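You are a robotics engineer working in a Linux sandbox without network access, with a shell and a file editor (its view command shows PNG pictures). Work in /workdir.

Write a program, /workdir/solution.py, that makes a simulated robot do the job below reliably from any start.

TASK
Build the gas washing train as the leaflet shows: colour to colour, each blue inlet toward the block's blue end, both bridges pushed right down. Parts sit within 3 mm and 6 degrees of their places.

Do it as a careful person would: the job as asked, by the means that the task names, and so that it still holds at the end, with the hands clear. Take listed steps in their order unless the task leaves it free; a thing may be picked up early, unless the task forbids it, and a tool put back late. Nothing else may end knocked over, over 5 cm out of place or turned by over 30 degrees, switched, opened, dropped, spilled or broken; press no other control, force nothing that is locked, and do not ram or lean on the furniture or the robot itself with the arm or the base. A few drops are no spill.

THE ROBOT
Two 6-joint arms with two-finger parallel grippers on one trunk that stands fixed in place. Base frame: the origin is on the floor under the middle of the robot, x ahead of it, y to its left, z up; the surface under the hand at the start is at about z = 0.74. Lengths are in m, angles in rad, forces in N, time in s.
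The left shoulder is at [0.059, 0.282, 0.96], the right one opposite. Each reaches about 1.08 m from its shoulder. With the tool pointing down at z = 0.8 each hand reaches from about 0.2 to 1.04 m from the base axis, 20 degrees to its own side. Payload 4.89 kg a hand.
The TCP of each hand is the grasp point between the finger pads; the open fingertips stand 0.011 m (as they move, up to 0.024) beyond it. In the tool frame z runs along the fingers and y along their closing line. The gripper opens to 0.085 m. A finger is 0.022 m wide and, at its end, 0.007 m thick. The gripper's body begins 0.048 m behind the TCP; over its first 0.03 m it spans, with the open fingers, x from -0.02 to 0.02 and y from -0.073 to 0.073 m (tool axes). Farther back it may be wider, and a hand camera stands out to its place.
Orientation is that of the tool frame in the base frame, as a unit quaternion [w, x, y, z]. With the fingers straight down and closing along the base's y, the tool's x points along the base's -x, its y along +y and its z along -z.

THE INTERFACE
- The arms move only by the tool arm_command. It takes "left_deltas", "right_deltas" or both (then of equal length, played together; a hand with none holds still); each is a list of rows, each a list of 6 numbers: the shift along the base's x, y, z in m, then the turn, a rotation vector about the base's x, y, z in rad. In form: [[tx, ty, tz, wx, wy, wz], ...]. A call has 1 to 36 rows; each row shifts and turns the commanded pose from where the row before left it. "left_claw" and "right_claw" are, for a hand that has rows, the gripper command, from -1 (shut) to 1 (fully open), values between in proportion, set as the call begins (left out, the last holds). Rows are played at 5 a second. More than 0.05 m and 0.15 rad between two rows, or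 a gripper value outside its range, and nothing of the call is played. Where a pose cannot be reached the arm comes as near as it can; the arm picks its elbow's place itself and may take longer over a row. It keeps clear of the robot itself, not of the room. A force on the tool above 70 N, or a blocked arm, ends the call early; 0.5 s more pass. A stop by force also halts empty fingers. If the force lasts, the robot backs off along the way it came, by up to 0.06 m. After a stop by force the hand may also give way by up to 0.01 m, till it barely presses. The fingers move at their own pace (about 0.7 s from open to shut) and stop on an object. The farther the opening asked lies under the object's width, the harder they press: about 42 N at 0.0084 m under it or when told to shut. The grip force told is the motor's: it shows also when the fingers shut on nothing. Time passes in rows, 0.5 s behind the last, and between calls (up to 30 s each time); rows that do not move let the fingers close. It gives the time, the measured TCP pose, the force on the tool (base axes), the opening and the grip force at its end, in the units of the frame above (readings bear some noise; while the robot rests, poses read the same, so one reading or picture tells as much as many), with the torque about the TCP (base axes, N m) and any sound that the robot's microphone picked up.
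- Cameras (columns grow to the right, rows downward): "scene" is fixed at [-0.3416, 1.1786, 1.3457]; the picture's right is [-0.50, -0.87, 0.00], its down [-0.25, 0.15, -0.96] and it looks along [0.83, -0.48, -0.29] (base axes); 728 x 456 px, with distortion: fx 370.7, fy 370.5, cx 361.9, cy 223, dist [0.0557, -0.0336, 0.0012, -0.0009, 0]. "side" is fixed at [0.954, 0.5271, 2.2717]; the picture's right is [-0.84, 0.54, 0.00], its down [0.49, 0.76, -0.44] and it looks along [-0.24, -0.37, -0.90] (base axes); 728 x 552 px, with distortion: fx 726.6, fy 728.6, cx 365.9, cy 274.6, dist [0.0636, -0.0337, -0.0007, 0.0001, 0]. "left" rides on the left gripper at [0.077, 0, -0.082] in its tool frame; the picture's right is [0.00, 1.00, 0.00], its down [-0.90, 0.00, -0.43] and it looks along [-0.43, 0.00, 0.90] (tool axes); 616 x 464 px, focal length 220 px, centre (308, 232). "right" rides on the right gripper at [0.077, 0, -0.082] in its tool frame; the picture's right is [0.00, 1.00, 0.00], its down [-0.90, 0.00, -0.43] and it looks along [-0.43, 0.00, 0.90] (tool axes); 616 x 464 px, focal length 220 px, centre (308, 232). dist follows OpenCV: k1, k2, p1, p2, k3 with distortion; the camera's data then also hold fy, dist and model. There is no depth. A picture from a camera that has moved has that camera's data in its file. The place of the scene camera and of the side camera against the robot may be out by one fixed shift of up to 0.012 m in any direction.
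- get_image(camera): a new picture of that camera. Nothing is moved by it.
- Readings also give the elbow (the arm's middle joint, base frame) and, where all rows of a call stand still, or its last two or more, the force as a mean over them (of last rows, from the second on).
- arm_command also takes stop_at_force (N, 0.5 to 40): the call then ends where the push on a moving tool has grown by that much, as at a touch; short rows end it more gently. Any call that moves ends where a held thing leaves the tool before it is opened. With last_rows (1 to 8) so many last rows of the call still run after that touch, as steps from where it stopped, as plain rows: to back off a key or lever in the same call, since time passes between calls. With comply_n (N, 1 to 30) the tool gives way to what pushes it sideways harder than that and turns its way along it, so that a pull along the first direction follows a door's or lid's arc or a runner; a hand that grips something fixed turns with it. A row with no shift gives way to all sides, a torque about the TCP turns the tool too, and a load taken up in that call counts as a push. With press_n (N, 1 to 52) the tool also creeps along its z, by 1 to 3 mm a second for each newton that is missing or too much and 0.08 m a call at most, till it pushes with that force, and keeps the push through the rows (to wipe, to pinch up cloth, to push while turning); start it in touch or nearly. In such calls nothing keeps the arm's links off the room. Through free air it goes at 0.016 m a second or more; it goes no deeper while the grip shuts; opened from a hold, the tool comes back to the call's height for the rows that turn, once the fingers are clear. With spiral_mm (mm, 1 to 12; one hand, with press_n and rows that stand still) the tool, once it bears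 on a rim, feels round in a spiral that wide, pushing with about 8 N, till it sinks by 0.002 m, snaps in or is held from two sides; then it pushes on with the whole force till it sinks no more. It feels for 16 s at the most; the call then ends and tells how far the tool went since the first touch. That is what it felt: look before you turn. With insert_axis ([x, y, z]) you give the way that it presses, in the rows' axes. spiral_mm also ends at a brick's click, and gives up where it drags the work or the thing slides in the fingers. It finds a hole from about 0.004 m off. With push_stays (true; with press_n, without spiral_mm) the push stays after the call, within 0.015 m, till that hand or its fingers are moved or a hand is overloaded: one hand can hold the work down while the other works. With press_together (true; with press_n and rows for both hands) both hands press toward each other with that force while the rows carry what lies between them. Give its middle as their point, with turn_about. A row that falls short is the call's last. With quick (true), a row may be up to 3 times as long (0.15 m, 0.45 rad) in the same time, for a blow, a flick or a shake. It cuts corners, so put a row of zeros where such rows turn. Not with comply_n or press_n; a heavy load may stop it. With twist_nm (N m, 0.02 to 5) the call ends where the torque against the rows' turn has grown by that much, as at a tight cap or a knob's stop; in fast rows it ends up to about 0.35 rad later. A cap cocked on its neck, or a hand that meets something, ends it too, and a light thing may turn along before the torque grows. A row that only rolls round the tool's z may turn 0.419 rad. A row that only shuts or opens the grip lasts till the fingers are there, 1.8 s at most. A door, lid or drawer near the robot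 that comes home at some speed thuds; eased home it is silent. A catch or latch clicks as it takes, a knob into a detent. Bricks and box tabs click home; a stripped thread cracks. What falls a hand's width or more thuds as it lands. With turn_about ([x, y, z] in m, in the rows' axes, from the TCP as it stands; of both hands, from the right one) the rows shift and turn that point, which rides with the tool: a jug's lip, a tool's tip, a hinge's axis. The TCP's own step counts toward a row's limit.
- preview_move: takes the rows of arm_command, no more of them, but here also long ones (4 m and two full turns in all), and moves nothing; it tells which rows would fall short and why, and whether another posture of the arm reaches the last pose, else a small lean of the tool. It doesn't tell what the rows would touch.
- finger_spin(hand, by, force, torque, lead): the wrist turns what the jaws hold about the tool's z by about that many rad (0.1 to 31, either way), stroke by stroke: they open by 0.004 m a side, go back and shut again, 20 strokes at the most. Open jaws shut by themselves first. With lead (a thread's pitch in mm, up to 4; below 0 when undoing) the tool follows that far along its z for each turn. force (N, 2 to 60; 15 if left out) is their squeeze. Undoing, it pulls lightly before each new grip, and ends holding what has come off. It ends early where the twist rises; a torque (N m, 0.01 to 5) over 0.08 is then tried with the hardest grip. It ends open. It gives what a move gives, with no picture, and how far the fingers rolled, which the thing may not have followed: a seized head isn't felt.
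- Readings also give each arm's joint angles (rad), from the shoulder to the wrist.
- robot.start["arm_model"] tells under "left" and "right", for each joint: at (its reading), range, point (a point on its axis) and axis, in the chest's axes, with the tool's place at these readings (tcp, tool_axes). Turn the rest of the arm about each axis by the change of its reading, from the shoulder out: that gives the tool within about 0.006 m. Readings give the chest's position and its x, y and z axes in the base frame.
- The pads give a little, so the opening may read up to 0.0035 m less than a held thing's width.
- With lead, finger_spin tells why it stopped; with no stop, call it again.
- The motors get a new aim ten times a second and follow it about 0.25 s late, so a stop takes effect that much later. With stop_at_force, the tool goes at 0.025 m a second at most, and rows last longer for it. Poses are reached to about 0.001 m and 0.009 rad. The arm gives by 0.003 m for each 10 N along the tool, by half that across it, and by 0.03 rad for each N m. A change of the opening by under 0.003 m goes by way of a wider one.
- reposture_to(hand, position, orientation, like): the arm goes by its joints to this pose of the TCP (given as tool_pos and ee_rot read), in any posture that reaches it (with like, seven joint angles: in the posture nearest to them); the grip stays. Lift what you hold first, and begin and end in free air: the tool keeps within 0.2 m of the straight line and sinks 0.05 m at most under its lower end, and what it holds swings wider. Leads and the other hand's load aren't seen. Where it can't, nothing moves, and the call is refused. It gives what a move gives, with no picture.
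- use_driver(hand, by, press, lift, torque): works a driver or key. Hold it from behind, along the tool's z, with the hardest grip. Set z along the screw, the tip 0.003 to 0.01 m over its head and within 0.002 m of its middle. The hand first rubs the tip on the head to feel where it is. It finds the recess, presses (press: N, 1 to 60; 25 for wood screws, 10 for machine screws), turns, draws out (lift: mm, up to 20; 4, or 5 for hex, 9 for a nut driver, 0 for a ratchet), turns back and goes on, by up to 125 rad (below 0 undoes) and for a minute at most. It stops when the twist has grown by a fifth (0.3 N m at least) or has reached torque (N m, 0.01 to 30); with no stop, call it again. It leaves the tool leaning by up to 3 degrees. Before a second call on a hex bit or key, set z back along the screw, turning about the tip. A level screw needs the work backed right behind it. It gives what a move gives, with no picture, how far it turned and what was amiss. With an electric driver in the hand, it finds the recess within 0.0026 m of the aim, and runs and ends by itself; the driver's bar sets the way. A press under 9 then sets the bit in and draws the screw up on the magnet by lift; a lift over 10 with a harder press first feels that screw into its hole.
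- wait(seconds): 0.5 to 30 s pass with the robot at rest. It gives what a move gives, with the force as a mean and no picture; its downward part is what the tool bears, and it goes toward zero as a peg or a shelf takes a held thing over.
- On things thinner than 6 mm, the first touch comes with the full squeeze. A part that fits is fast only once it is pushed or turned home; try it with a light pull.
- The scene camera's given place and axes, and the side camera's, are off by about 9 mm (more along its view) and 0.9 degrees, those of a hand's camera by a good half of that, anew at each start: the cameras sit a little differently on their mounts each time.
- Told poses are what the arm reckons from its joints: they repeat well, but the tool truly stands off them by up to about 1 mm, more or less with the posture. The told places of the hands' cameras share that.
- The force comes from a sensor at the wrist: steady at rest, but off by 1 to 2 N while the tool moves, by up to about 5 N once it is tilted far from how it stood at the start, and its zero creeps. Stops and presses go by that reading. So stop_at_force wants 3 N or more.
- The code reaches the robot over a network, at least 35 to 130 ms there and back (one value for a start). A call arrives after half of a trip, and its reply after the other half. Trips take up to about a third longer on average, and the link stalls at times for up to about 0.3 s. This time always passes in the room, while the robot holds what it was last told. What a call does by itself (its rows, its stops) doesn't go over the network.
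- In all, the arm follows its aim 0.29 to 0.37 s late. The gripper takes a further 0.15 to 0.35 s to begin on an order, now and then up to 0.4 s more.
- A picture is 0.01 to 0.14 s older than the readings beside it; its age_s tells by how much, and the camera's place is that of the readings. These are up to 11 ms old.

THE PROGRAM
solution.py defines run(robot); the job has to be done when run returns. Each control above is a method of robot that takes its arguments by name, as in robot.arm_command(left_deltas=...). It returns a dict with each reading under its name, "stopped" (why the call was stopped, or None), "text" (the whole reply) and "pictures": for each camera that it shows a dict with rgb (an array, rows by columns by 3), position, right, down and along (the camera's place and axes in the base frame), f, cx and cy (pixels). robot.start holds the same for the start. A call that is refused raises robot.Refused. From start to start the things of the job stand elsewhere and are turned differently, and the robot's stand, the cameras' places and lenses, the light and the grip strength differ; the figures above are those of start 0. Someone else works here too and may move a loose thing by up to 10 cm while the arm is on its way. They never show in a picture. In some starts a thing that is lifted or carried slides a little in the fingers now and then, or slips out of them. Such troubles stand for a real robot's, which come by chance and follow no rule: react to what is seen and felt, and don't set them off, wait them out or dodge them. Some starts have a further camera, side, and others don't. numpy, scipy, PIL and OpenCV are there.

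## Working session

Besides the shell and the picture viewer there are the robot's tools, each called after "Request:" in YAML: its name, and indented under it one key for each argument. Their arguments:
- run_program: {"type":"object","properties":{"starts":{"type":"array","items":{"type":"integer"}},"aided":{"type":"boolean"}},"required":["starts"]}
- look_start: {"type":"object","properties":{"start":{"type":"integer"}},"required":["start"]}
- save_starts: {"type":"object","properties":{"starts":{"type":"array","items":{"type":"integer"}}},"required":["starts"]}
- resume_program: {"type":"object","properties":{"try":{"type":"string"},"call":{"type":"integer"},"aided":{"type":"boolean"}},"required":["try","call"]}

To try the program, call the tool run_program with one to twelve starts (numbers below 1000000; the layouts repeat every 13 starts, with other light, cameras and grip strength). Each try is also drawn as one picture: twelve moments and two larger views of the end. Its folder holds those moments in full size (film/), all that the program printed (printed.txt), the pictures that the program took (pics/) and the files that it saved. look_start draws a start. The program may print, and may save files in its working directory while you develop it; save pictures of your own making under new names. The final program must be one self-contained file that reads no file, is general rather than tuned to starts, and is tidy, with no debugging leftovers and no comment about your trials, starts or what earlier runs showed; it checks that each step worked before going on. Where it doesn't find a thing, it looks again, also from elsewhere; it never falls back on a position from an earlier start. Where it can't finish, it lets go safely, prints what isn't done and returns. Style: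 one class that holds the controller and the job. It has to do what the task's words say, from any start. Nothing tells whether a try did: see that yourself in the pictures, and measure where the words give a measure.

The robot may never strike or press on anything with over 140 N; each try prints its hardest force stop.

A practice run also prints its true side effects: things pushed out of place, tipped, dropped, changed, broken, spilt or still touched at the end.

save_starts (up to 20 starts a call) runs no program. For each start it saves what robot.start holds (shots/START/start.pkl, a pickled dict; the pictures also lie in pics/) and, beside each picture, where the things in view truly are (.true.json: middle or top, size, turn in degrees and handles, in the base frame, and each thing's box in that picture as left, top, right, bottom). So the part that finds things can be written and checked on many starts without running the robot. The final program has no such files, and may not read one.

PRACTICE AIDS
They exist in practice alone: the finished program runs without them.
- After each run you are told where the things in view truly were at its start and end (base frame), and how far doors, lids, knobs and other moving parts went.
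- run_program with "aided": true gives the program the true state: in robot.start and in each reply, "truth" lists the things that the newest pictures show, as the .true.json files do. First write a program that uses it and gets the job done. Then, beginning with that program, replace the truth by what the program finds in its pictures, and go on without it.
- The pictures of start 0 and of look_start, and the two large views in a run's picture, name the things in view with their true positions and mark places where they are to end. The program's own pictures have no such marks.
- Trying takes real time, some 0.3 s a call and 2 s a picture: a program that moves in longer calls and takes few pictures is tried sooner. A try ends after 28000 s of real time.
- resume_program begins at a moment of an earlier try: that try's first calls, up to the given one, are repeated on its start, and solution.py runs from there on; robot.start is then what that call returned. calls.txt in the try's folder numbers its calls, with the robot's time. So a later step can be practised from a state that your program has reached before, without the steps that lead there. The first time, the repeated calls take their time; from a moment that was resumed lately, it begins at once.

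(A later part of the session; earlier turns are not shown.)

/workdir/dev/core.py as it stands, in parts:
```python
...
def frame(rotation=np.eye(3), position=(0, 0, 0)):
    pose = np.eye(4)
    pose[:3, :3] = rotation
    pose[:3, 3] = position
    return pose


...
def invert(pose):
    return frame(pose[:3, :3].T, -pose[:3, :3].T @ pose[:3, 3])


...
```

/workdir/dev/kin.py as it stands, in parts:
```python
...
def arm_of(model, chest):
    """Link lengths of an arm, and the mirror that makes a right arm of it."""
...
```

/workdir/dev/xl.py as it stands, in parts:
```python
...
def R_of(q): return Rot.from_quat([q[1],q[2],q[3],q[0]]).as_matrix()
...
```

View /workdir/start0/pics/000_side.png

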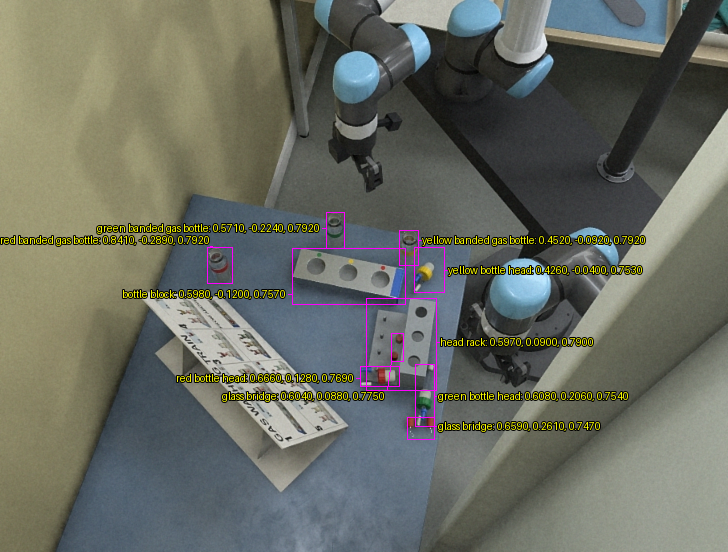

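```bash
cd /workdir; ls shots/0 shots/0/pics; cat shots/0/pics/000_scene.true.json | head -c 3000; echo; ls v | head -80; ls runs/006_start4 runs/006_start4/film; cat runs/006_start4/printed.txt | cut -c1-400 | tail -60
```

```text
shots/0:
pics
start.pkl

shots/0/pics:
000_left.json
000_left.png
000_left.true.json
000_right.json
000_right.png
000_right.true.json
000_scene.json
000_scene.png
000_scene.true.json
000_side.json
000_side.png
000_side.true.json
{"time_s": 0.0, "things": [{"name": "bottle block", "centre": [0.598, -0.12, 0.757], "size": [0.248, 0.076, 0.034], "yaw": -46.0, "tilt": 0, "foot_top_z": [0.74, 0.774], "box": [506, 239, 534, 270]}, {"name": "red banded gas bottle", "centre": [0.841, -0.289, 0.792], "size": [0.042, 0.042, 0.105], "yaw": -5.0, "tilt": 0, "foot_top_z": [0.74, 0.845], "box": [495, 213, 506, 236]}, {"name": "red bottle head", "centre": [0.666, 0.128, 0.769], "size": [0.045, 0.034, 0.097], "yaw": 60.0, "tilt": 90, "foot_top_z": [0.741, 0.797], "box": [456, 251, 468, 262]}, {"name": "yellow banded gas bottle", "centre": [0.452, -0.092, 0.792], "size": [0.042, 0.042, 0.105], "yaw": -15.0, "tilt": 0, "foot_top_z": [0.74, 0.845], "box": [540, 245, 555, 274]}, {"name": "yellow bottle head", "centre": [0.426, -0.04, 0.753], "size": [0.045, 0.034, 0.137], "yaw": 71.0, "tilt": 79, "foot_top_z": [0.715, 0.792], "box": [522, 262, 548, 278]}, {"name": "green banded gas bottle", "centre": [0.571, -0.224, 0.792], "size": [0.042, 0.042, 0.105], "yaw": -12.0, "tilt": 0, "foot_top_z": [0.74, 0.845], "box": [535, 231, 548, 257]}, {"name": "green bottle head", "centre": [0.608, 0.206, 0.754], "size": [0.045, 0.034, 0.137], "yaw": -7.0, "tilt": 81, "foot_top_z": [0.718, 0.79], "box": [440, 260, 478, 275]}, {"name": "glass bridge", "centre": [0.604, 0.088, 0.775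], "size": [0.058, 0.016, 0.046], "yaw": -139.0, "tilt": 0, "foot_top_z": [0.752, 0.798], "box": [474, 253, 490, 266]}, {"name": "glass bridge", "centre": [0.659, 0.261, 0.747], "size": [0.058, 0.016, 0.046], "yaw": -34.0, "tilt": 99, "foot_top_z": [0.736, 0.758], "box": [432, 264, 445, 273]}, {"name": "head rack", "centre": [0.597, 0.09, 0.79], "size": [0.125, 0.17, 0.1], "yaw": -42.0, "tilt": 0, "foot_top_z": [0.74, 0.84], "box": [459, 243, 512, 276]}, {"name": "right hotplate plug", "centre": [0.628, 0.529, 0.786], "size": [0.036, 0.052, 0.051], "yaw": -45.0, "tilt": 90, "foot_top_z": [0.76, 0.812], "box": [382, 270, 393, 285]}]}
a.png
b.png
r0.png
r1.png
side0.png
trim5.pkl
runs/006_start4:
calls.txt
film
film.png
log.pkl
pics
printed.txt
solution.py

runs/006_start4/film:
00_0s.png
01_12s.png
02_30s.png
03_42s.png
04_55s.png
05_65s.png
06_82s.png
07_93s.png
08_106s.png
09_120s.png
10_143s.png
11_157s.png
claw [ 0.6434 -0.1418  0.8858] None F [-0.6, -0.7, 0.3] T [0.09, -0.08, -0.01] w 0.0495 0.0 77.3 []
 [ 0.6426 -0.1422  0.9457] None F [-0.7, -0.4, -0.3] T [0.06, -0.1, -0.03] w 0.0495 0.1 78.6 []
    yellow head [ 0.6428 -0.1422  0.854 ] [ -0.    0.2 -34.8] 0.77 157
 [ 0.6425 -0.1425  1.0054] None F [-0.4, -0.4, -0.4] T [0.07, -0.06, 0.0] w 0.0495 0.0 80.1 []
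jgo err [ 0.0003  0.0008 -0.0003] [0.6133 0.0878 0.9997] None F [-0.3, -0.6, 0.5] T [0.08, -0.05, -0.02] w 0.0555 0.0 82.4 []
jgo err [ 0.0004 -0.0006  0.0006] [0.6134 0.0864 0.9306] None F [-0.2, 0.0, 0.9] T [-0.01, -0.04, 0.01] w 0.0555 0.1 83.8 []
    green head [0.6127 0.0858 0.8398] [ -0.   -0.5 -44.5] 0.7 680
jgo err [-0.0002  0.0004  0.0003] [0.6125 0.0862 0.8655] None F [0.2, -0.4, 0.8] T [0.07, 0.02, 0.01] w 0.0555 0.0 85.3 []
claw [0.6126 0.0861 0.8655] None F [0.3, -0.6, 1.6] T [0.07, 0.04, 0.01] w 0.0335 37.8 87.5 []
down -0.020 [0.6125 0.0863 0.8851] None F [-0.2, -0.3, -0.3] T [0.04, -0.04, -0.01] w 0.0335 38.0 89.2 []
lift [0.6123 0.086  1.005 ] None F [-0.4, -0.4, -0.1] T [0.05, -0.07, -0.01] w 0.0335 38.1 90.9 []
jgo err [ 0.0003 -0.0003 -0.    ] [ 0.6961 -0.1968  0.972 ] None F [0.0, -0.1, 0.3] T [-0.01, 0.0, 0.01] w 0.0335 38.1 93.5 []
jgo err [-0.0002  0.0005  0.0004] [ 0.6956 -0.196   0.9074] None F [-0.5, 0.0, 0.8] T [0.0, -0.07, 0.0] w 0.0335 37.5 94.8 []
    green head [ 0.6948 -0.1961  0.8855] [ -0.5  -2.3 -44.2] 0.36 134
socket [ 0.6958 -0.1965  0.7406]
down 0.040 [ 0.696  -0.196   0.8674] None F [-0.7, 0.1, 0.2] T [-0.02, -0.11, 0.01] w 0.0335 37.9 99.7 []
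down 0.005 [ 0.6962 -0.196   0.8621] None F [0.0, -0.1, 0.5] T [0.01, -0.03, 0.03] w 0.0335 38.1 101.5 []
claw [ 0.6961 -0.196   0.8621] None F [0.0, -0.1, 0.9] T [0.02, -0.02, 0.04] w 0.05 0.0 102.9 []
 [ 0.696  -0.1961  0.9224] None F [-0.4, 0.2, 0.0] T [-0.02, -0.07, 0.0] w 0.05 0.2 104.2 []
    green head [ 0.6423 -0.1424  1.0648] [ -4.2   4.  -51.4] 0.0 0
 [ 0.6956 -0.1962  0.9827] None F [-0.5, 0.3, -0.4] T [-0.05, -0.08, 0.01] w 0.05 0.0 105.7 []
jgo err [-0.0005 -0.0002 -0.0002] [0.5995 0.0998 1.0998] None F [-0.2, -0.2, -0.2] T [0.03, -0.03, 0.0] w 0.0853 0.0 108.0 []
jgo err [ 0.      0.0005 -0.0002] [0.45   0.3005 1.1498] None F [0.4, -0.7, -0.1] T [0.11, 0.04, 0.01] w 0.0853 0.1 110.5 []
jgo err [-0.0001 -0.0005 -0.0006] [0.6409 0.0025 0.9994] None F [-0.2, -0.8, 0.1] T [0.11, -0.03, -0.01] w 0.0213 0.1 114.1 []
jgo err [ 0.0003 -0.0002 -0.0001] [0.6413 0.0028 0.8799] None F [-0.1, -0.5, 0.8] T [0.07, -0.03, 0.02] w 0.0213 0.0 115.8 []
    bridge [0.6398 0.0021 0.7586] [-0.3  0.4 45.4] 0.94 320
jgo err [-0.0002  0.0004  0.0005] [0.6396 0.0025 0.8176] None F [0.1, -0.8, 0.9] T [0.1, 0.0, 0.03] w 0.0213 0.0 117.3 []
claw [0.6397 0.0025 0.8176] None F [-0.2, -0.9, 0.5] T [0.12, -0.08, 0.0] w 0.0088 37.7 118.6 []
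down -0.005 [0.6397 0.0028 0.8228] None F [0.6, -0.4, 0.3] T [0.04, 0.08, -0.01] w 0.0088 37.7 120.3 []
down -0.005 [0.6396 0.0027 0.8277] None F [-0.6, -0.6, 0.4] T [0.1, -0.09, -0.01] w 0.0088 38.0 122.1 []
down -0.005 [0.6394 0.0027 0.8327] None F [0.0, -0.5, -0.2] T [0.07, -0.01, -0.01] w 0.0088 37.5 123.8 []
down -0.005 [0.6395 0.0025 0.8377] None F [0.2, -0.2, 0.1] T [0.05, 0.01, -0.01] w 0.0088 38.1 125.6 []
lift [0.6394 0.0025 1.0176] None F [0.2, 0.0, 0.3] T [0.01, 0.03, -0.01] w 0.0088 37.7 127.7 []
jgo err [ 0.0001 -0.0001  0.0004] [ 0.6693 -0.1694  1.0095] None F [-0.4, 0.3, 0.0] T [-0.04, -0.05, 0.01] w 0.0088 37.7 131.2 []
jgo err [ 0.0003  0.0003 -0.0007] [ 0.6695 -0.169   0.9704] None F [0.0, -0.7, 0.9] T [0.11, -0.02, 0.02] w 0.0088 38.1 132.4 []
    bridge [ 0.6687 -0.1699  0.9113] [  0.9   2.  -47.9] 0.82 79
    yellow head [ 0.6426 -0.1432  0.8543] [ -3.   -0.1 -31.1] 0.76 118
    green head [ 0.6423 -0.1424  1.0648] [ -4.2   4.  -51.4] 0.0 0
[ 0.6585 -0.1496  0.9062] [ 0.6369 -0.1296  1.1177] 0.21346170932820166
corr [-0.021   0.0303  0.1007]
 [ 0.6484 -0.139   0.9707] None F [-0.6, -0.7, 0.5] T [0.12, -0.13, 0.01] w 0.0088 37.6 133.6 []
down 0.007 [ 0.6489 -0.1392  0.9658] None F [-0.4, -0.6, 5.2] T [0.01, -0.1, 0.01] w 0.0088 37.1 135.2 []
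down 0.002 [ 0.6487 -0.1387  0.9657] None F [0.3, -0.9, 9.2] T [-0.04, 0.0, 0.01] w 0.0088 37.8 136.3 []
down 0.002 [ 0.6489 -0.1391  0.9656] None F [-0.6, -0.3, 13.4] T [0.05, -0.12, -0.01] w 0.0088 37.9 137.4 []
down 0.002 [ 0.6495 -0.1381  0.965 ] None F [0.0, 0.6, 16.8] T [0.06, -0.03, 0.0] w 0.0088 38.1 138.6 []
down 0.002 [ 0.6482 -0.139   0.9589] None F [0.7, 0.3, 6.9] T [-0.1, 0.09, 0.02] w 0.0092 37.4 139.7 []
down 0.002 [ 0.649  -0.1385  0.9569] None F [0.9, 0.6, 8.0] T [-0.03, 0.03, 0.02] w 0.0092 37.9 140.8 []
down 0.002 [ 0.6492 -0.1389  0.9555] None F [1.1, 0.6, 8.3] T [-0.06, 0.08, 0.01] w 0.0092 38.0 141.9 []
down 0.002 [ 0.6489 -0.1388  0.9525] None F [0.4, 0.4, 7.4] T [-0.05, 0.0, 0.02] w 0.0092 37.6 143.1 []
down 0.002 [ 0.6497 -0.1383  0.9507] None F [1.0, 0.7, 8.0] T [-0.06, 0.04, 0.03] w 0.0095 37.2 144.2 []
down 0.002 [ 0.649  -0.1381  0.9489] None F [1.8, 1.6, 7.7] T [-0.03, 0.06, 0.01] w 0.0095 37.7 145.4 []
down 0.002 [ 0.6491 -0.1383  0.9466] None F [2.1, 1.7, 6.6] T [-0.05, -0.05, 0.02] w 0.0095 37.6 146.5 []
down 0.002 [ 0.6493 -0.1383  0.9442] None F [1.9, 1.3, 6.2] T [0.01, -0.07, 0.02] w 0.0095 38.0 147.6 []
claw [ 0.6497 -0.1379  0.9443] None F [-0.9, 0.0, 0.6] T [0.01, -0.13, 0.0] w 0.0248 0.1 150.0 []
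 [ 0.6483 -0.1391  0.9811] None F [0.0, -0.6, 0.3] T [0.08, 0.0, -0.01] w 0.0248 0.0 151.3 ['heard: thud']
    bridge [ 0.6477 -0.1396  0.998 ] [  0.   0. -46.] 0.0 66
    yellow head [ 0.6433 -0.1417  0.8539] [ -0.3   0.2 -35.1] 0.8 123
    green head [ 0.6423 -0.1424  1.0648] [ -4.2   4.  -51.4] 0.0 0
 [ 0.6481 -0.1393  1.0715] None F [-0.4, -0.5, 0.1] T [0.07, -0.07, -0.02] w 0.0248 0.0 153.0 []
jgo err [ 0.0002  0.0004 -0.0006] [ 0.6109 -0.2254  0.9565] None F [1.6, -0.8, 1.7] T [-0.02, 0.24, 0.12] w 0.0248 0.0 157.1 []
```

```bash
cd /workdir; cat > dev/truth.py <<'EOF'
import json,glob
def truth(s):
    T={}
    for f in sorted(glob.glob(f'/workdir/shots/{s}/pics/*.true.json')):
        for t in json.load(open(f))['things']:
            T[(t['name'],tuple(t['centre']))]=t
    return list(T.values())
if __name__=='__main__':
    for s in range(13):
        print('L',s,'; '.join('%s %s y%d t%d'%(''.join(w[0] for w in t['name'].split()),[int(round(1000*c)) for c in t['centre']],t['yaw'],t['tilt']) for t in sorted(truth(s),key=lambda t:t['name'].split()[-1]) if any(k in t['name'] for k in('bottle','bridge','rack','leaf'))).replace(', ',','))
EOF
python3 dev/truth.py; cat sidecrop.py
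```

```text
L 0 bb [598,-120,757] y-46 t0; rbgb [841,-289,792] y-5 t0; ybgb [452,-92,792] y-15 t0; gbgb [571,-224,792] y-12 t0; gb [604,88,775] y-139 t0; gb [659,261,747] y-34 t99; rbh [666,128,769] y60 t90; ybh [426,-40,753] y71 t79; gbh [608,206,754] y-7 t81; hr [597,90,790] y-42 t0
L 1 bb [565,-203,757] y-37 t0; rbgb [838,-357,792] y-111 t0; ybgb [468,-10,792] y98 t0; gbgb [543,-33,792] y136 t0; gb [630,12,781] y45 t0; gb [686,69,781] y45 t0; rbh [650,-21,757] y-24 t90; ybh [563,56,823] y-45 t0; gbh [707,121,763] y151 t73; gtl [979,-43,873] y-89 t0; hr [627,71,790] y-45 t0
L 2 bb [651,-186,757] y-39 t0; rbgb [627,-306,792] y87 t0; ybgb [492,-27,792] y62 t0; gbgb [462,-151,792] y-165 t0; gb [621,11,781] y41 t0; gb [685,90,775] y-154 t0; rbh [782,149,757] y-131 t80; ybh [557,59,823] y-49 t0; gbh [475,-103,754] y96 t84; hr [622,70,790] y-49 t0
L 3 bb [582,-170,757] y155 t0; rbgb [796,-284,792] y-167 t0; ybgb [668,218,792] y31 t0; gbgb [441,-33,792] y-75 t0; ewb [762,705,990] y-87 t0; gb [629,10,775] y46 t0; gb [697,59,781] y45 t0; rwbc [765,737,1046] y-87 t0; rbh [653,126,843] y-45 t0; ybh [466,19,755] y-105 t82; gbh [707,205,754] y3 t84; hr [638,62,790] y-45 t0
L 4 bb [641,-140,757] y-46 t0; rbgb [622,-315,792] y-5 t0; ybgb [471,-129,792] y-36 t0; gbgb [483,39,792] y-43 t0; gb [641,3,781] y45 t0; gb [660,177,763] y-45 t0; rbh [672,216,756] y18 t90; ybh [574,47,823] y-45 t0; gbh [613,87,823] y-45 t0; hr [638,62,790] y-45 t0
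L 5 bb [338,-527,757] y93 t0; rbgb [270,-727,792] y178 t0; ybgb [415,-316,792] y170 t0; gbgb [310,-360,792] y-90 t0; gb [505,-451,781] y0 t0; gb [592,-424,775] y14 t0; rbh [518,-596,756] y-120 t90; ybh [720,-350,754] y-55 t83; gbh [468,-329,754] y128 t81; gtl [675,-702,873] y-128 t0; hr [545,-407,790] y-90 t0
L 6 bb [390,-567,757] y-93 t0; rbgb [358,-783,792] y-103 t0; ybgb [302,-584,792] y160 t0; gbgb [337,-330,792] y-158 t0; gb [505,-451,781] y0 t0; gb [543,-420,775] y-175 t0; rbh [782,-428,756] y-102 t90; ybh [332,-458,754] y177 t83; gbh [670,-312,754] y-80 t82; hr [545,-408,790] y-90 t0
L 7 bb [419,-572,757] y85 t0; rbgb [475,-766,792] y55 t0; ybgb [418,-395,792] y84 t0; gbgb [328,-390,792] y101 t0; gb [523,-481,775] y-29 t0; gb [660,-494,775] y26 t0; rbh [651,-422,843] y-90 t0; ybh [758,-503,755] y-167 t85; gbh [595,-422,823] y-90 t0; hr [595,-457,790] y-90 t0
L 8 bb [665,-213,757] y-54 t0; rbgb [879,-356,792] y30 t0; ybgb [563,-247,792] y142 t0; gbgb [495,-211,792] y-5 t0; gb [695,-65,781] y40 t0; gb [732,4,775] y74 t0; rbh [490,-148,756] y49 t78; ybh [524,-53,754] y-44 t83; gbh [838,115,754] y129 t84; gtl [1030,-148,873] y-86 t0; hr [698,-6,790] y-50 t0
L 9 bb [646,-121,757] y-90 t0; rbgb [669,-422,792] y145 t0; ybgb [555,16,792] y-138 t0; gbgb [533,-220,792] y-177 t0; gb [756,-38,781] y2 t0; gb [889,-15,770] y-132 t17; rbh [870,89,757] y90 t90; ybh [736,40,823] y-88 t0; gbh [792,42,823] y-88 t0; hr [794,7,790] y-88 t0
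L 10 bb [406,-533,757] y-89 t0; rbgb [319,-374,792] y69 t0; ybgb [406,-287,792] y148 t0; gbgb [317,-603,792] y123 t0; gb [505,-401,781] y0 t0; gb [585,-401,781] y0 t0; rbh [761,-281,756] y-86 t90; ybh [339,-280,756] y-134 t90; gbh [545,-323,823] y-90 t0; gtl [699,-667,873] y-130 t0; hr [545,-358,790] y-90 t0
L 11 bb [377,-555,757] y-86 t0; rbgb [296,-841,792] y-147 t0; ybgb [331,-358,792] y153 t0; gbgb [280,-431,792] y-56 t0; gb [509,-418,775] y-145 t0; gb [593,-441,781] y4 t0; rbh [751,-327,756] y-71 t83; ybh [291,-494,753] y118 t79; gbh [426,-440,754] y-142 t81; hr [550,-400,790] y-86 t0
L 12 bb [394,-500,757] y-85 t0; rbgb [299,-661,792] y-98 t0; ybgb [290,-590,792] y-158 t0; gbgb [307,-301,792] y-65 t0; gb [505,-401,781] y0 t0; gb [585,-401,781] y0 t0; rbh [293,-352,757] y162 t82; ybh [651,-368,806] y141 t16; gbh [307,-387,754] y-41 t82; gtl [681,-665,873] y-121 t0; hr [545,-358,790] y-90 t0
import pickle,cv2,numpy as np,json,sys
def crop(i,sc=2.4):
    s=pickle.load(open(f'shots/{i}/start.pkl','rb'))
    if 'side' not in s['pictures']: return np.zeros((600,600,3),np.uint8)
    T=json.load(open(f'shots/{i}/pics/000_side.true.json'))['things']
    b=np.array([t['box'] for t in T if 'box' in t and any(w in t['name'] for w in('head','bridge','gas bottle','block'))])
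    c=(b[:,:2].min(0)+b[:,2:].max(0))/2; r=max((b[:,2:].max(0)-b[:,:2].min(0)))/2+15
    k=300/r
    M=np.array([[k,0,300-k*c[0]],[0,k,300-k*c[1]]])
    im=cv2.warpAffine(s['pictures']['side']['rgb'][...,::-1],M,(600,600),flags=cv2.INTER_CUBIC)
    cv2.putText(im,str(i),(10,30),0,1,(0,255,255),2)
    return im
ids=list(map(int,sys.argv[2:]))
ims=[crop(i) for i in ids]
cv2.imwrite(sys.argv[1],np.vstack([np.hstack(ims[j:j+3]) for j in range(0,len(ims),3)]))
```

```bash
cd /workdir; python3 - <<'EOF'
import pickle,os
for s in sorted(os.listdir('shots'),key=int):
    d=pickle.load(open(f'shots/{s}/start.pkl','rb'))
    print(s,int(s)%13,list(d['pictures']),d['left_tool_pos'],d['right_tool_pos'],d['chest position'])
EOF
python3 sidecrop.py v/a.png 0 1 2 3 4 5; python3 sidecrop.py v/b.png 6 7 8 9 10 11
```

```text
0 0 ['scene', 'right', 'left', 'side'] [0.5545, 0.2807, 1.089] [0.5283, -0.1875, 1.0481] [0.0, 0.0001, 0.96]
1 1 ['scene', 'right', 'left', 'side'] [0.5227, 0.2019, 1.0653] [0.6569, -0.2614, 1.057] [-0.0001, 0.0, 0.9601]
2 2 ['scene', 'right', 'left', 'side'] [0.6543, 0.2653, 1.079] [0.4917, -0.2688, 1.0934] [-0.0001, 0.0001, 0.96]
3 3 ['scene', 'right', 'left', 'side'] [0.6512, 0.319, 1.0494] [0.5312, -0.1813, 1.0889] [0.0, 0.0, 0.9601]
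4 4 ['scene', 'right', 'left', 'side'] [0.5251, 0.2959, 1.0318] [0.5876, -0.2827, 1.0186] [-0.0001, 0.0001, 0.96]
5 5 ['scene', 'right', 'left', 'side'] [0.5573, -0.0613, 1.0248] [0.4646, -0.6457, 1.0715] [0.0001, 0.0, 0.9599]
6 6 ['scene', 'right', 'left', 'side'] [0.5552, -0.078, 1.0772] [0.3673, -0.5228, 1.0779] [0.0, 0.0003, 0.9598]
7 7 ['scene', 'right', 'left', 'side'] [0.4659, -0.0899, 1.0224] [0.4016, -0.4634, 1.0228] [0.0, -0.0001, 0.9601]
8 8 ['scene', 'right', 'left', 'side'] [0.5385, 0.1567, 1.0243] [0.6784, -0.3026, 1.0566] [0.0, -0.0, 0.9598]
9 9 ['scene', 'right', 'left', 'side'] [0.6579, 0.315, 1.0475] [0.5305, -0.1812, 1.0985] [-0.0, 0.0001, 0.9601]
10 10 ['scene', 'right', 'left', 'side'] [0.5567, -0.0684, 1.0298] [0.4495, -0.4875, 1.0277] [-0.0, -0.0002, 0.96]
11 11 ['scene', 'right', 'left', 'side'] [0.4659, -0.0893, 1.0421] [0.2076, -0.9152, 1.0399] [-0.0001, 0.0002, 0.9599]
12 12 ['scene', 'right', 'left', 'side'] [0.5584, -0.0468, 1.0789] [0.3572, -0.4919, 1.0461] [-0.0001, -0.0, 0.9599]
13 0 ['scene', 'right', 'left', 'side'] [0.6533, 0.3507, 1.0707] [0.5365, -0.1648, 1.0878] [-0.0001, -0.0001, 0.9599]
14 1 ['scene', 'right', 'left', 'side'] [0.5928, 0.1739, 1.0381] [0.5107, -0.2308, 1.1057] [-0.0002, 0.0001, 0.9601]
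15 2 ['scene', 'right', 'left', 'side'] [0.5261, 0.1935, 1.1114] [0.6797, -0.3316, 1.0569] [0.0001, -0.0001, 0.96]
16 3 ['scene', 'right', 'left', 'side'] [0.5105, 0.2317, 1.1118] [0.5772, -0.219, 1.066] [0.0, 0.0001, 0.9599]
17 4 ['scene', 'right', 'left', 'side'] [0.6187, 0.3063, 1.0718] [0.5953, -0.2859, 1.0824] [-0.0001, 0.0, 0.96]
18 5 ['scene', 'right', 'left', 'side'] [0.4739, -0.0056, 1.1052] [0.4558, -0.4963, 1.0724] [0.0001, 0.0001, 0.9601]
19 6 ['scene', 'right', 'left', 'side'] [0.4698, -0.0622, 1.1145] [0.2079, -0.914, 1.1056] [0.0, 0.0, 0.9599]
20 7 ['scene', 'right', 'left', 'side'] [0.5604, -0.0016, 1.0797] [0.3165, -0.7892, 1.0535] [-0.0, -0.0001, 0.9601]
21 8 ['scene', 'right', 'left', 'side'] [0.5388, 0.1552, 1.0234] [0.573, -0.2504, 1.0312] [-0.0001, 0.0001, 0.9599]
22 9 ['scene', 'right', 'left', 'side'] [0.5724, 0.2556, 1.0425] [0.664, -0.3115, 1.0492] [-0.0001, 0.0001, 0.96]
23 10 ['scene', 'right', 'left', 'side'] [0.4742, -0.0089, 1.0979] [0.5018, -0.5814, 1.0087] [-0.0001, 0.0001, 0.9601]
24 11 ['scene', 'right', 'left', 'side'] [0.3803, -0.0769, 1.1072] [0.3682, -0.4802, 1.0775] [-0.0001, 0.0001, 0.9599]
25 12 ['scene', 'right', 'left', 'side'] [0.4676, -0.0772, 1.0431] [0.3624, -0.5302, 1.064] [0.0001, 0.0001, 0.9601]
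26 0 ['scene', 'right', 'left', 'side'] [0.602, 0.352, 1.0434] [0.5181, -0.214, 1.0182] [-0.0001, -0.0001, 0.9598]
27 1 ['scene', 'right', 'left', 'side'] [0.6723, 0.2654, 1.0166] [0.531, -0.2925, 1.0941] [-0.0001, 0.0001, 0.96]
100 9 ['scene', 'right', 'left', 'side'] [0.605, 0.274, 1.032] [0.6582, -0.2424, 1.0729] [0.0002, -0.0, 0.96]
1001 0 ['scene', 'right', 'left', 'side'] [0.6491, 0.3757, 1.0142] [0.5172, -0.2167, 1.0429] [0.0001, 0.0001, 0.9599]
20002 8 ['scene', 'right', 'left', 'side'] [0.5494, 0.112, 1.0843] [0.5765, -0.3587, 1.0427] [0.0002, 0.0002, 0.96]
300003 2 ['scene', 'right', 'left', 'side'] [0.5195, 0.2126, 1.0051] [0.6198, -0.3021, 1.0313] [-0.0001, 0.0, 0.9597]
999999 0 ['scene', 'right', 'left', 'side'] [0.5216, 0.2034, 1.0475] [0.5854, -0.2357, 1.0703] [0.0002, -0.0, 0.9598]
```

View /workdir/v/a.png

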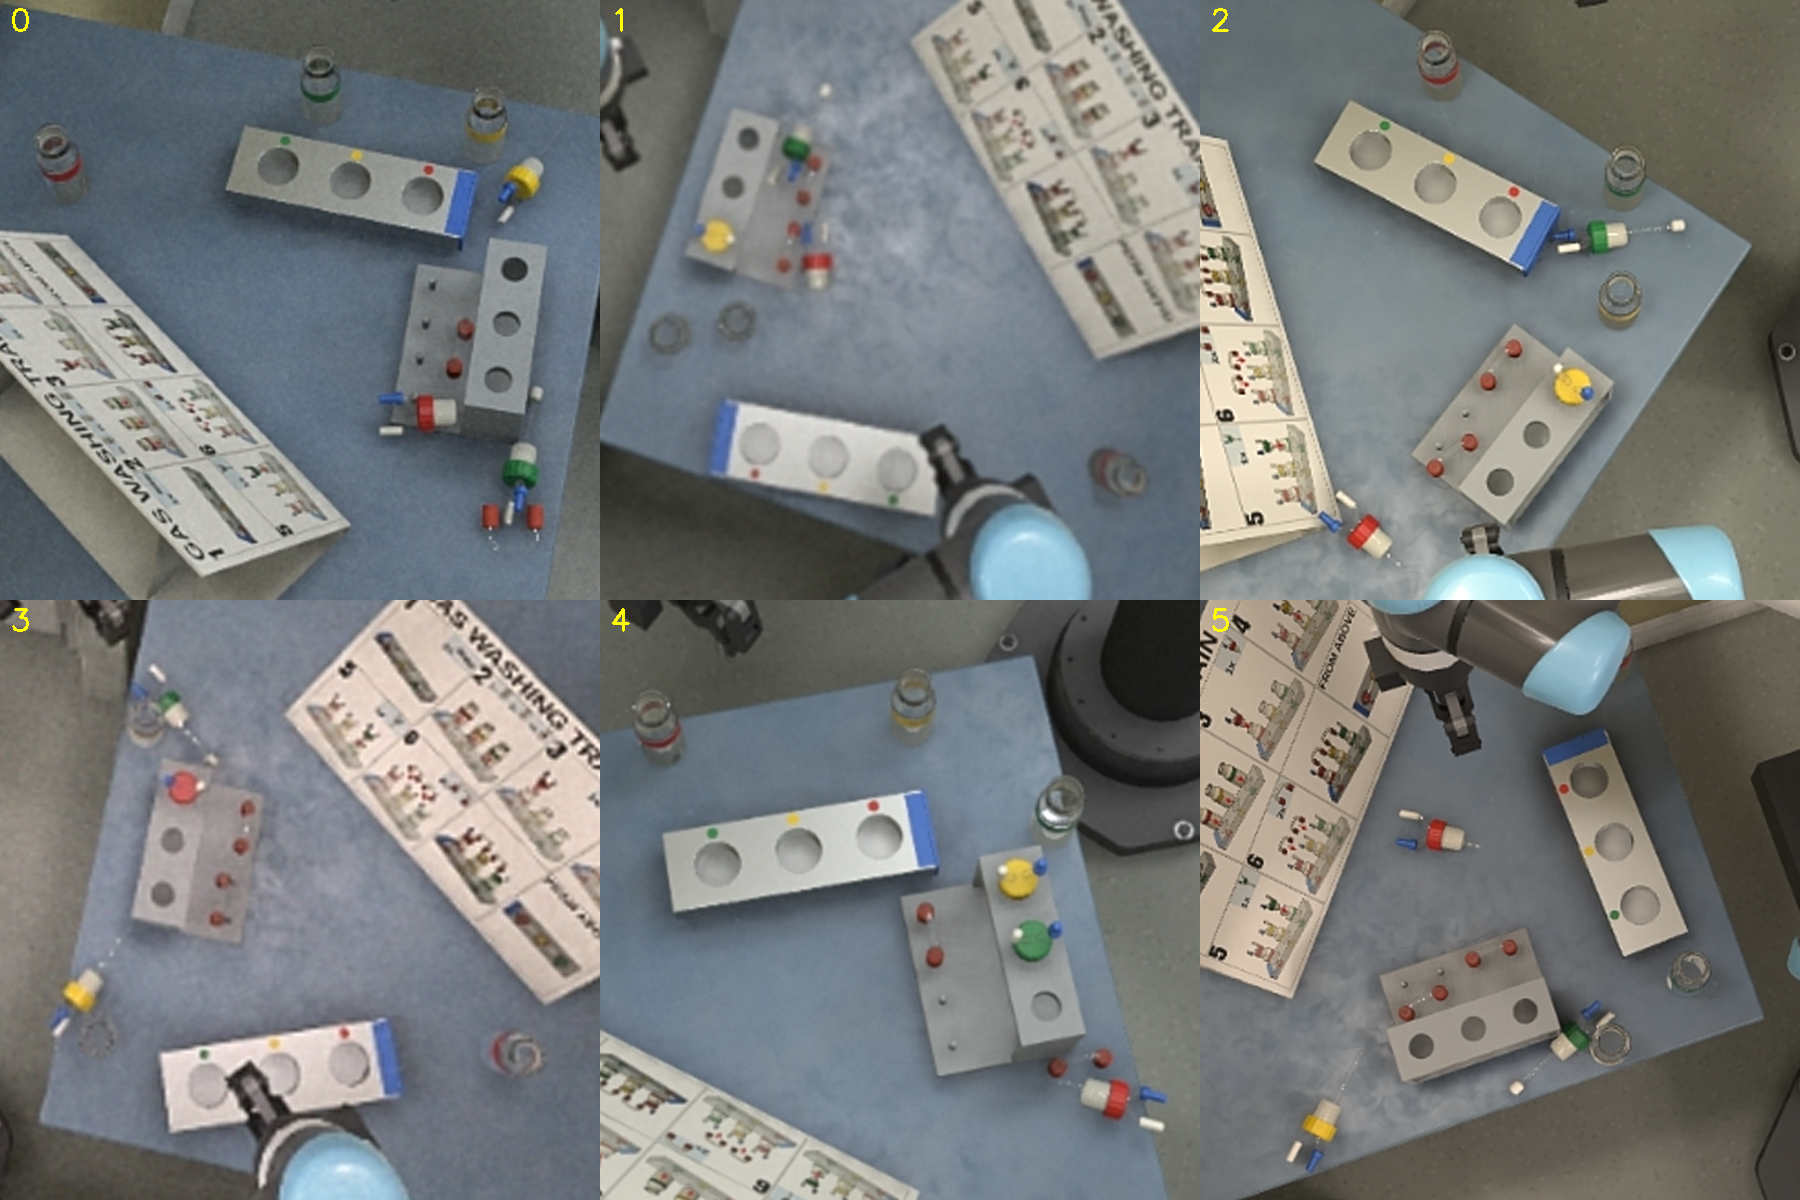

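```bash
cd /workdir
cat dev/t5.py; python3 - <<'EOF'
import sys; sys.path.insert(0,'dev')
from du import *
for run in('004_start5','005_start17','006_start4'):
    L=pickle.load(open(f'runs/{run}/log.pkl','rb'))
    for hh in('left','right'):
        M=[]
        for h,st,r in L:
            if h!=hh: continue
            p=r['pictures'][h]; C=frame(Rotation.from_matrix(np.c_[p['right'],p['down'],p['along']]).as_matrix(),p['position'])
            m=invert(frame(R_of(st[h+'_ee_rot']),st[h+'_tool_pos']))@C
            M.append(np.r_[m[:3,3]*1000,Rotation.from_matrix(m[:3,:3]).as_rotvec()])
        if M: M=np.array(M); print(run,hh,len(M),M.mean(0),M.std(0))
for s in (0,1,2,3):
    st=pickle.load(open(f'shots/{s}/start.pkl','rb'))
    for h in('left','right'):
        p=st['pictures'][h]; C=frame(Rotation.from_matrix(np.c_[p['right'],p['down'],p['along']]).as_matrix(),p['position'])
        m=invert(frame(R_of(st[h+'_ee_rot']),st[h+'_tool_pos']))@C
        print(s,h,m[:3,3]*1000,Rotation.from_matrix(m[:3,:3]).as_rotvec(),p['f'],p['cx'],p['cy'],[k for k in p if k!='rgb'])
from kin import *
print(arm_of(st['arm_model']['right'],np.array(st['chest position'])))
EOF
```

```text
import sys; sys.path.insert(0,'dev')
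from du import *
trims=pickle.load(open('v/trim5.pkl','rb'))
V=loadviews('004_start5',trims)
def rack(p):
    S=[box((p['x0'],p['x1']),(-p['y'],p['y']),(0,p['bz'])),box((p['x0'],p['tx']),(-p['y'],p['y']),(94,p['tz']))]+[box((p['x0'],p['tx']),(s*p['y'],s*(p['y']-5)),(12,95)) for s in(-1,1)]
    M=[rectangle_marks((p['x0'],p['tx']),(-p['y'],p['y']),p['tz']),edge_marks([(p['tx'],-p['y'],p['bz']),(p['x1'],-p['y'],p['bz']),(p['x1'],p['y'],p['bz']),(p['tx'],p['y'],p['bz'])],closed=False)]
    M+=[circle_marks(p['hx'],k*p['hp'],p['tz'],p['hr']) for k in(-1,0,1)]
    return mkpart(S,M,np.eye(4),[FREE,FREE,0,0,0,FREE])
P=dict(x0=-62.5,x1=62.5,y=85,bz=12,tx=-8,tz=100,hx=-35,hp=56,hr=13)
r=rack(P); r.pose=upright([.545,-.4075,.7397],-np.pi/2)
use=[V[i] for i in (4,16,17,18,19,20,21,26,27,28,1,2)]
refine([r],use)
P,r=shape_fit(rack,P,r.pose,use,fixed=('x1',),slack=r.slack); print(r.pose)
ims=[]
for v in [V[i] for i in (4,16,21,27)]:
    im=overlay(v,[r],600,half=170,centre=[.545,-.4075,.79]); ims.append(im)
# leaflet in start 5
def leaf(p):
    a=[(-p['w'],p['y0'],p['z0']),(p['w'],p['y0'],p['z0']),(p['w'],p['y1'],p['z1']),(-p['w'],p['y1'],p['z1'])]
    n=unit(np.cross(np.subtract(a[1],a[0]),np.subtract(a[2],a[1])))
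    return mkpart([],[edge_marks(a,None,n,step=6)],np.eye(4),[FREE,FREE,0,0,0,FREE])
P=dict(w=210,y0=-96,z0=3,y1=45,z1=263)
for yaw in (-128,-128+180):
    l=leaf(P); l.pose=upright([.675,-.702,.7397],np.radians(yaw))
    ims.append(overlay(V[0 if yaw<0 else 2],[l],600,half=300,centre=[.675,-.702,.85]))
sheet('v/a.png',ims,3)
004_start5 right 33 [ 77.082   -0.0932 -81.9829  -0.3483  -0.3482   1.5416] [0.4386 0.4057 0.2041 0.001  0.0011 0.0008]
005_start17 left 3 [ 76.5518  -1.1855 -81.9165  -0.3503  -0.3473   1.5423] [0.0237 0.0408 0.0002 0.     0.     0.    ]
005_start17 right 15 [ 76.5446  -0.3598 -82.015   -0.3482  -0.3487   1.5408] [0.2742 0.2695 0.2539 0.0012 0.0013 0.0012]
006_start4 right 26 [ 76.6758  -0.3707 -82.1523  -0.3474  -0.3489   1.5407] [0.3096 0.2072 0.1765 0.0012 0.0012 0.0008]
0 left [ 76.6  -1.1 -81.4] [-0.35   -0.3496  1.5424] 219.7 308.0 232.0 ['position', 'right', 'down', 'along', 'f', 'cx', 'cy', 'age_s']
0 right [ 76.1992   0.4524 -82.1   ] [-0.3498 -0.3487  1.5433] 219.7 308.0 232.0 ['position', 'right', 'down', 'along', 'f', 'cx', 'cy', 'age_s']
1 left [ 77.6994   0.3554 -81.2   ] [-0.349  -0.3512  1.5441] 219.7 308.0 232.0 ['position', 'right', 'down', 'along', 'f', 'cx', 'cy', 'age_s']
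1 right [ 76.3367  -0.4472 -82.2528] [-0.349  -0.3502  1.5449] 219.7 308.0 232.0 ['position', 'right', 'down', 'along', 'f', 'cx', 'cy', 'age_s']
2 left [ 76.3   0.6 -81.3] [-0.348  -0.3483  1.5427] 219.7 308.0 232.0 ['position', 'right', 'down', 'along', 'f', 'cx', 'cy', 'age_s']
2 right [ 77.4  -0.2 -82.3] [-0.3479 -0.3471  1.5419] 219.7 308.0 232.0 ['position', 'right', 'down', 'along', 'f', 'cx', 'cy', 'age_s']
3 left [ 77.2   0.9 -81.4] [-0.3492 -0.3496  1.5433] 219.7 308.0 232.0 ['position', 'right', 'down', 'along', 'f', 'cx', 'cy', 'age_s']
3 right [ 77.2354  -0.2354 -82.3553] [-0.3471 -0.3503  1.5433] 219.7 308.0 232.0 ['position', 'right', 'down', 'along', 'f', 'cx', 'cy', 'age_s']
namespace(base=array([ 0.06  , -0.42  ,  0.9601]), mirror=array([1., 1., 1.]), offset=np.float64(0.13395676999999998), upper=np.float64(0.4249720978916132), fore=np.float64(0.39200504092478816), wrist=np.float64(0.10028679011612102), hand=np.float64(0.24178183), limits=array([[-2.9671,  2.9671],
       [-1.6581,  1.9548],
       [ 0.0349,  2.8623],
       [-1.1519,  4.7648],
       [-2.9671,  2.9671],
       [-3.0543,  3.0543]]))
```

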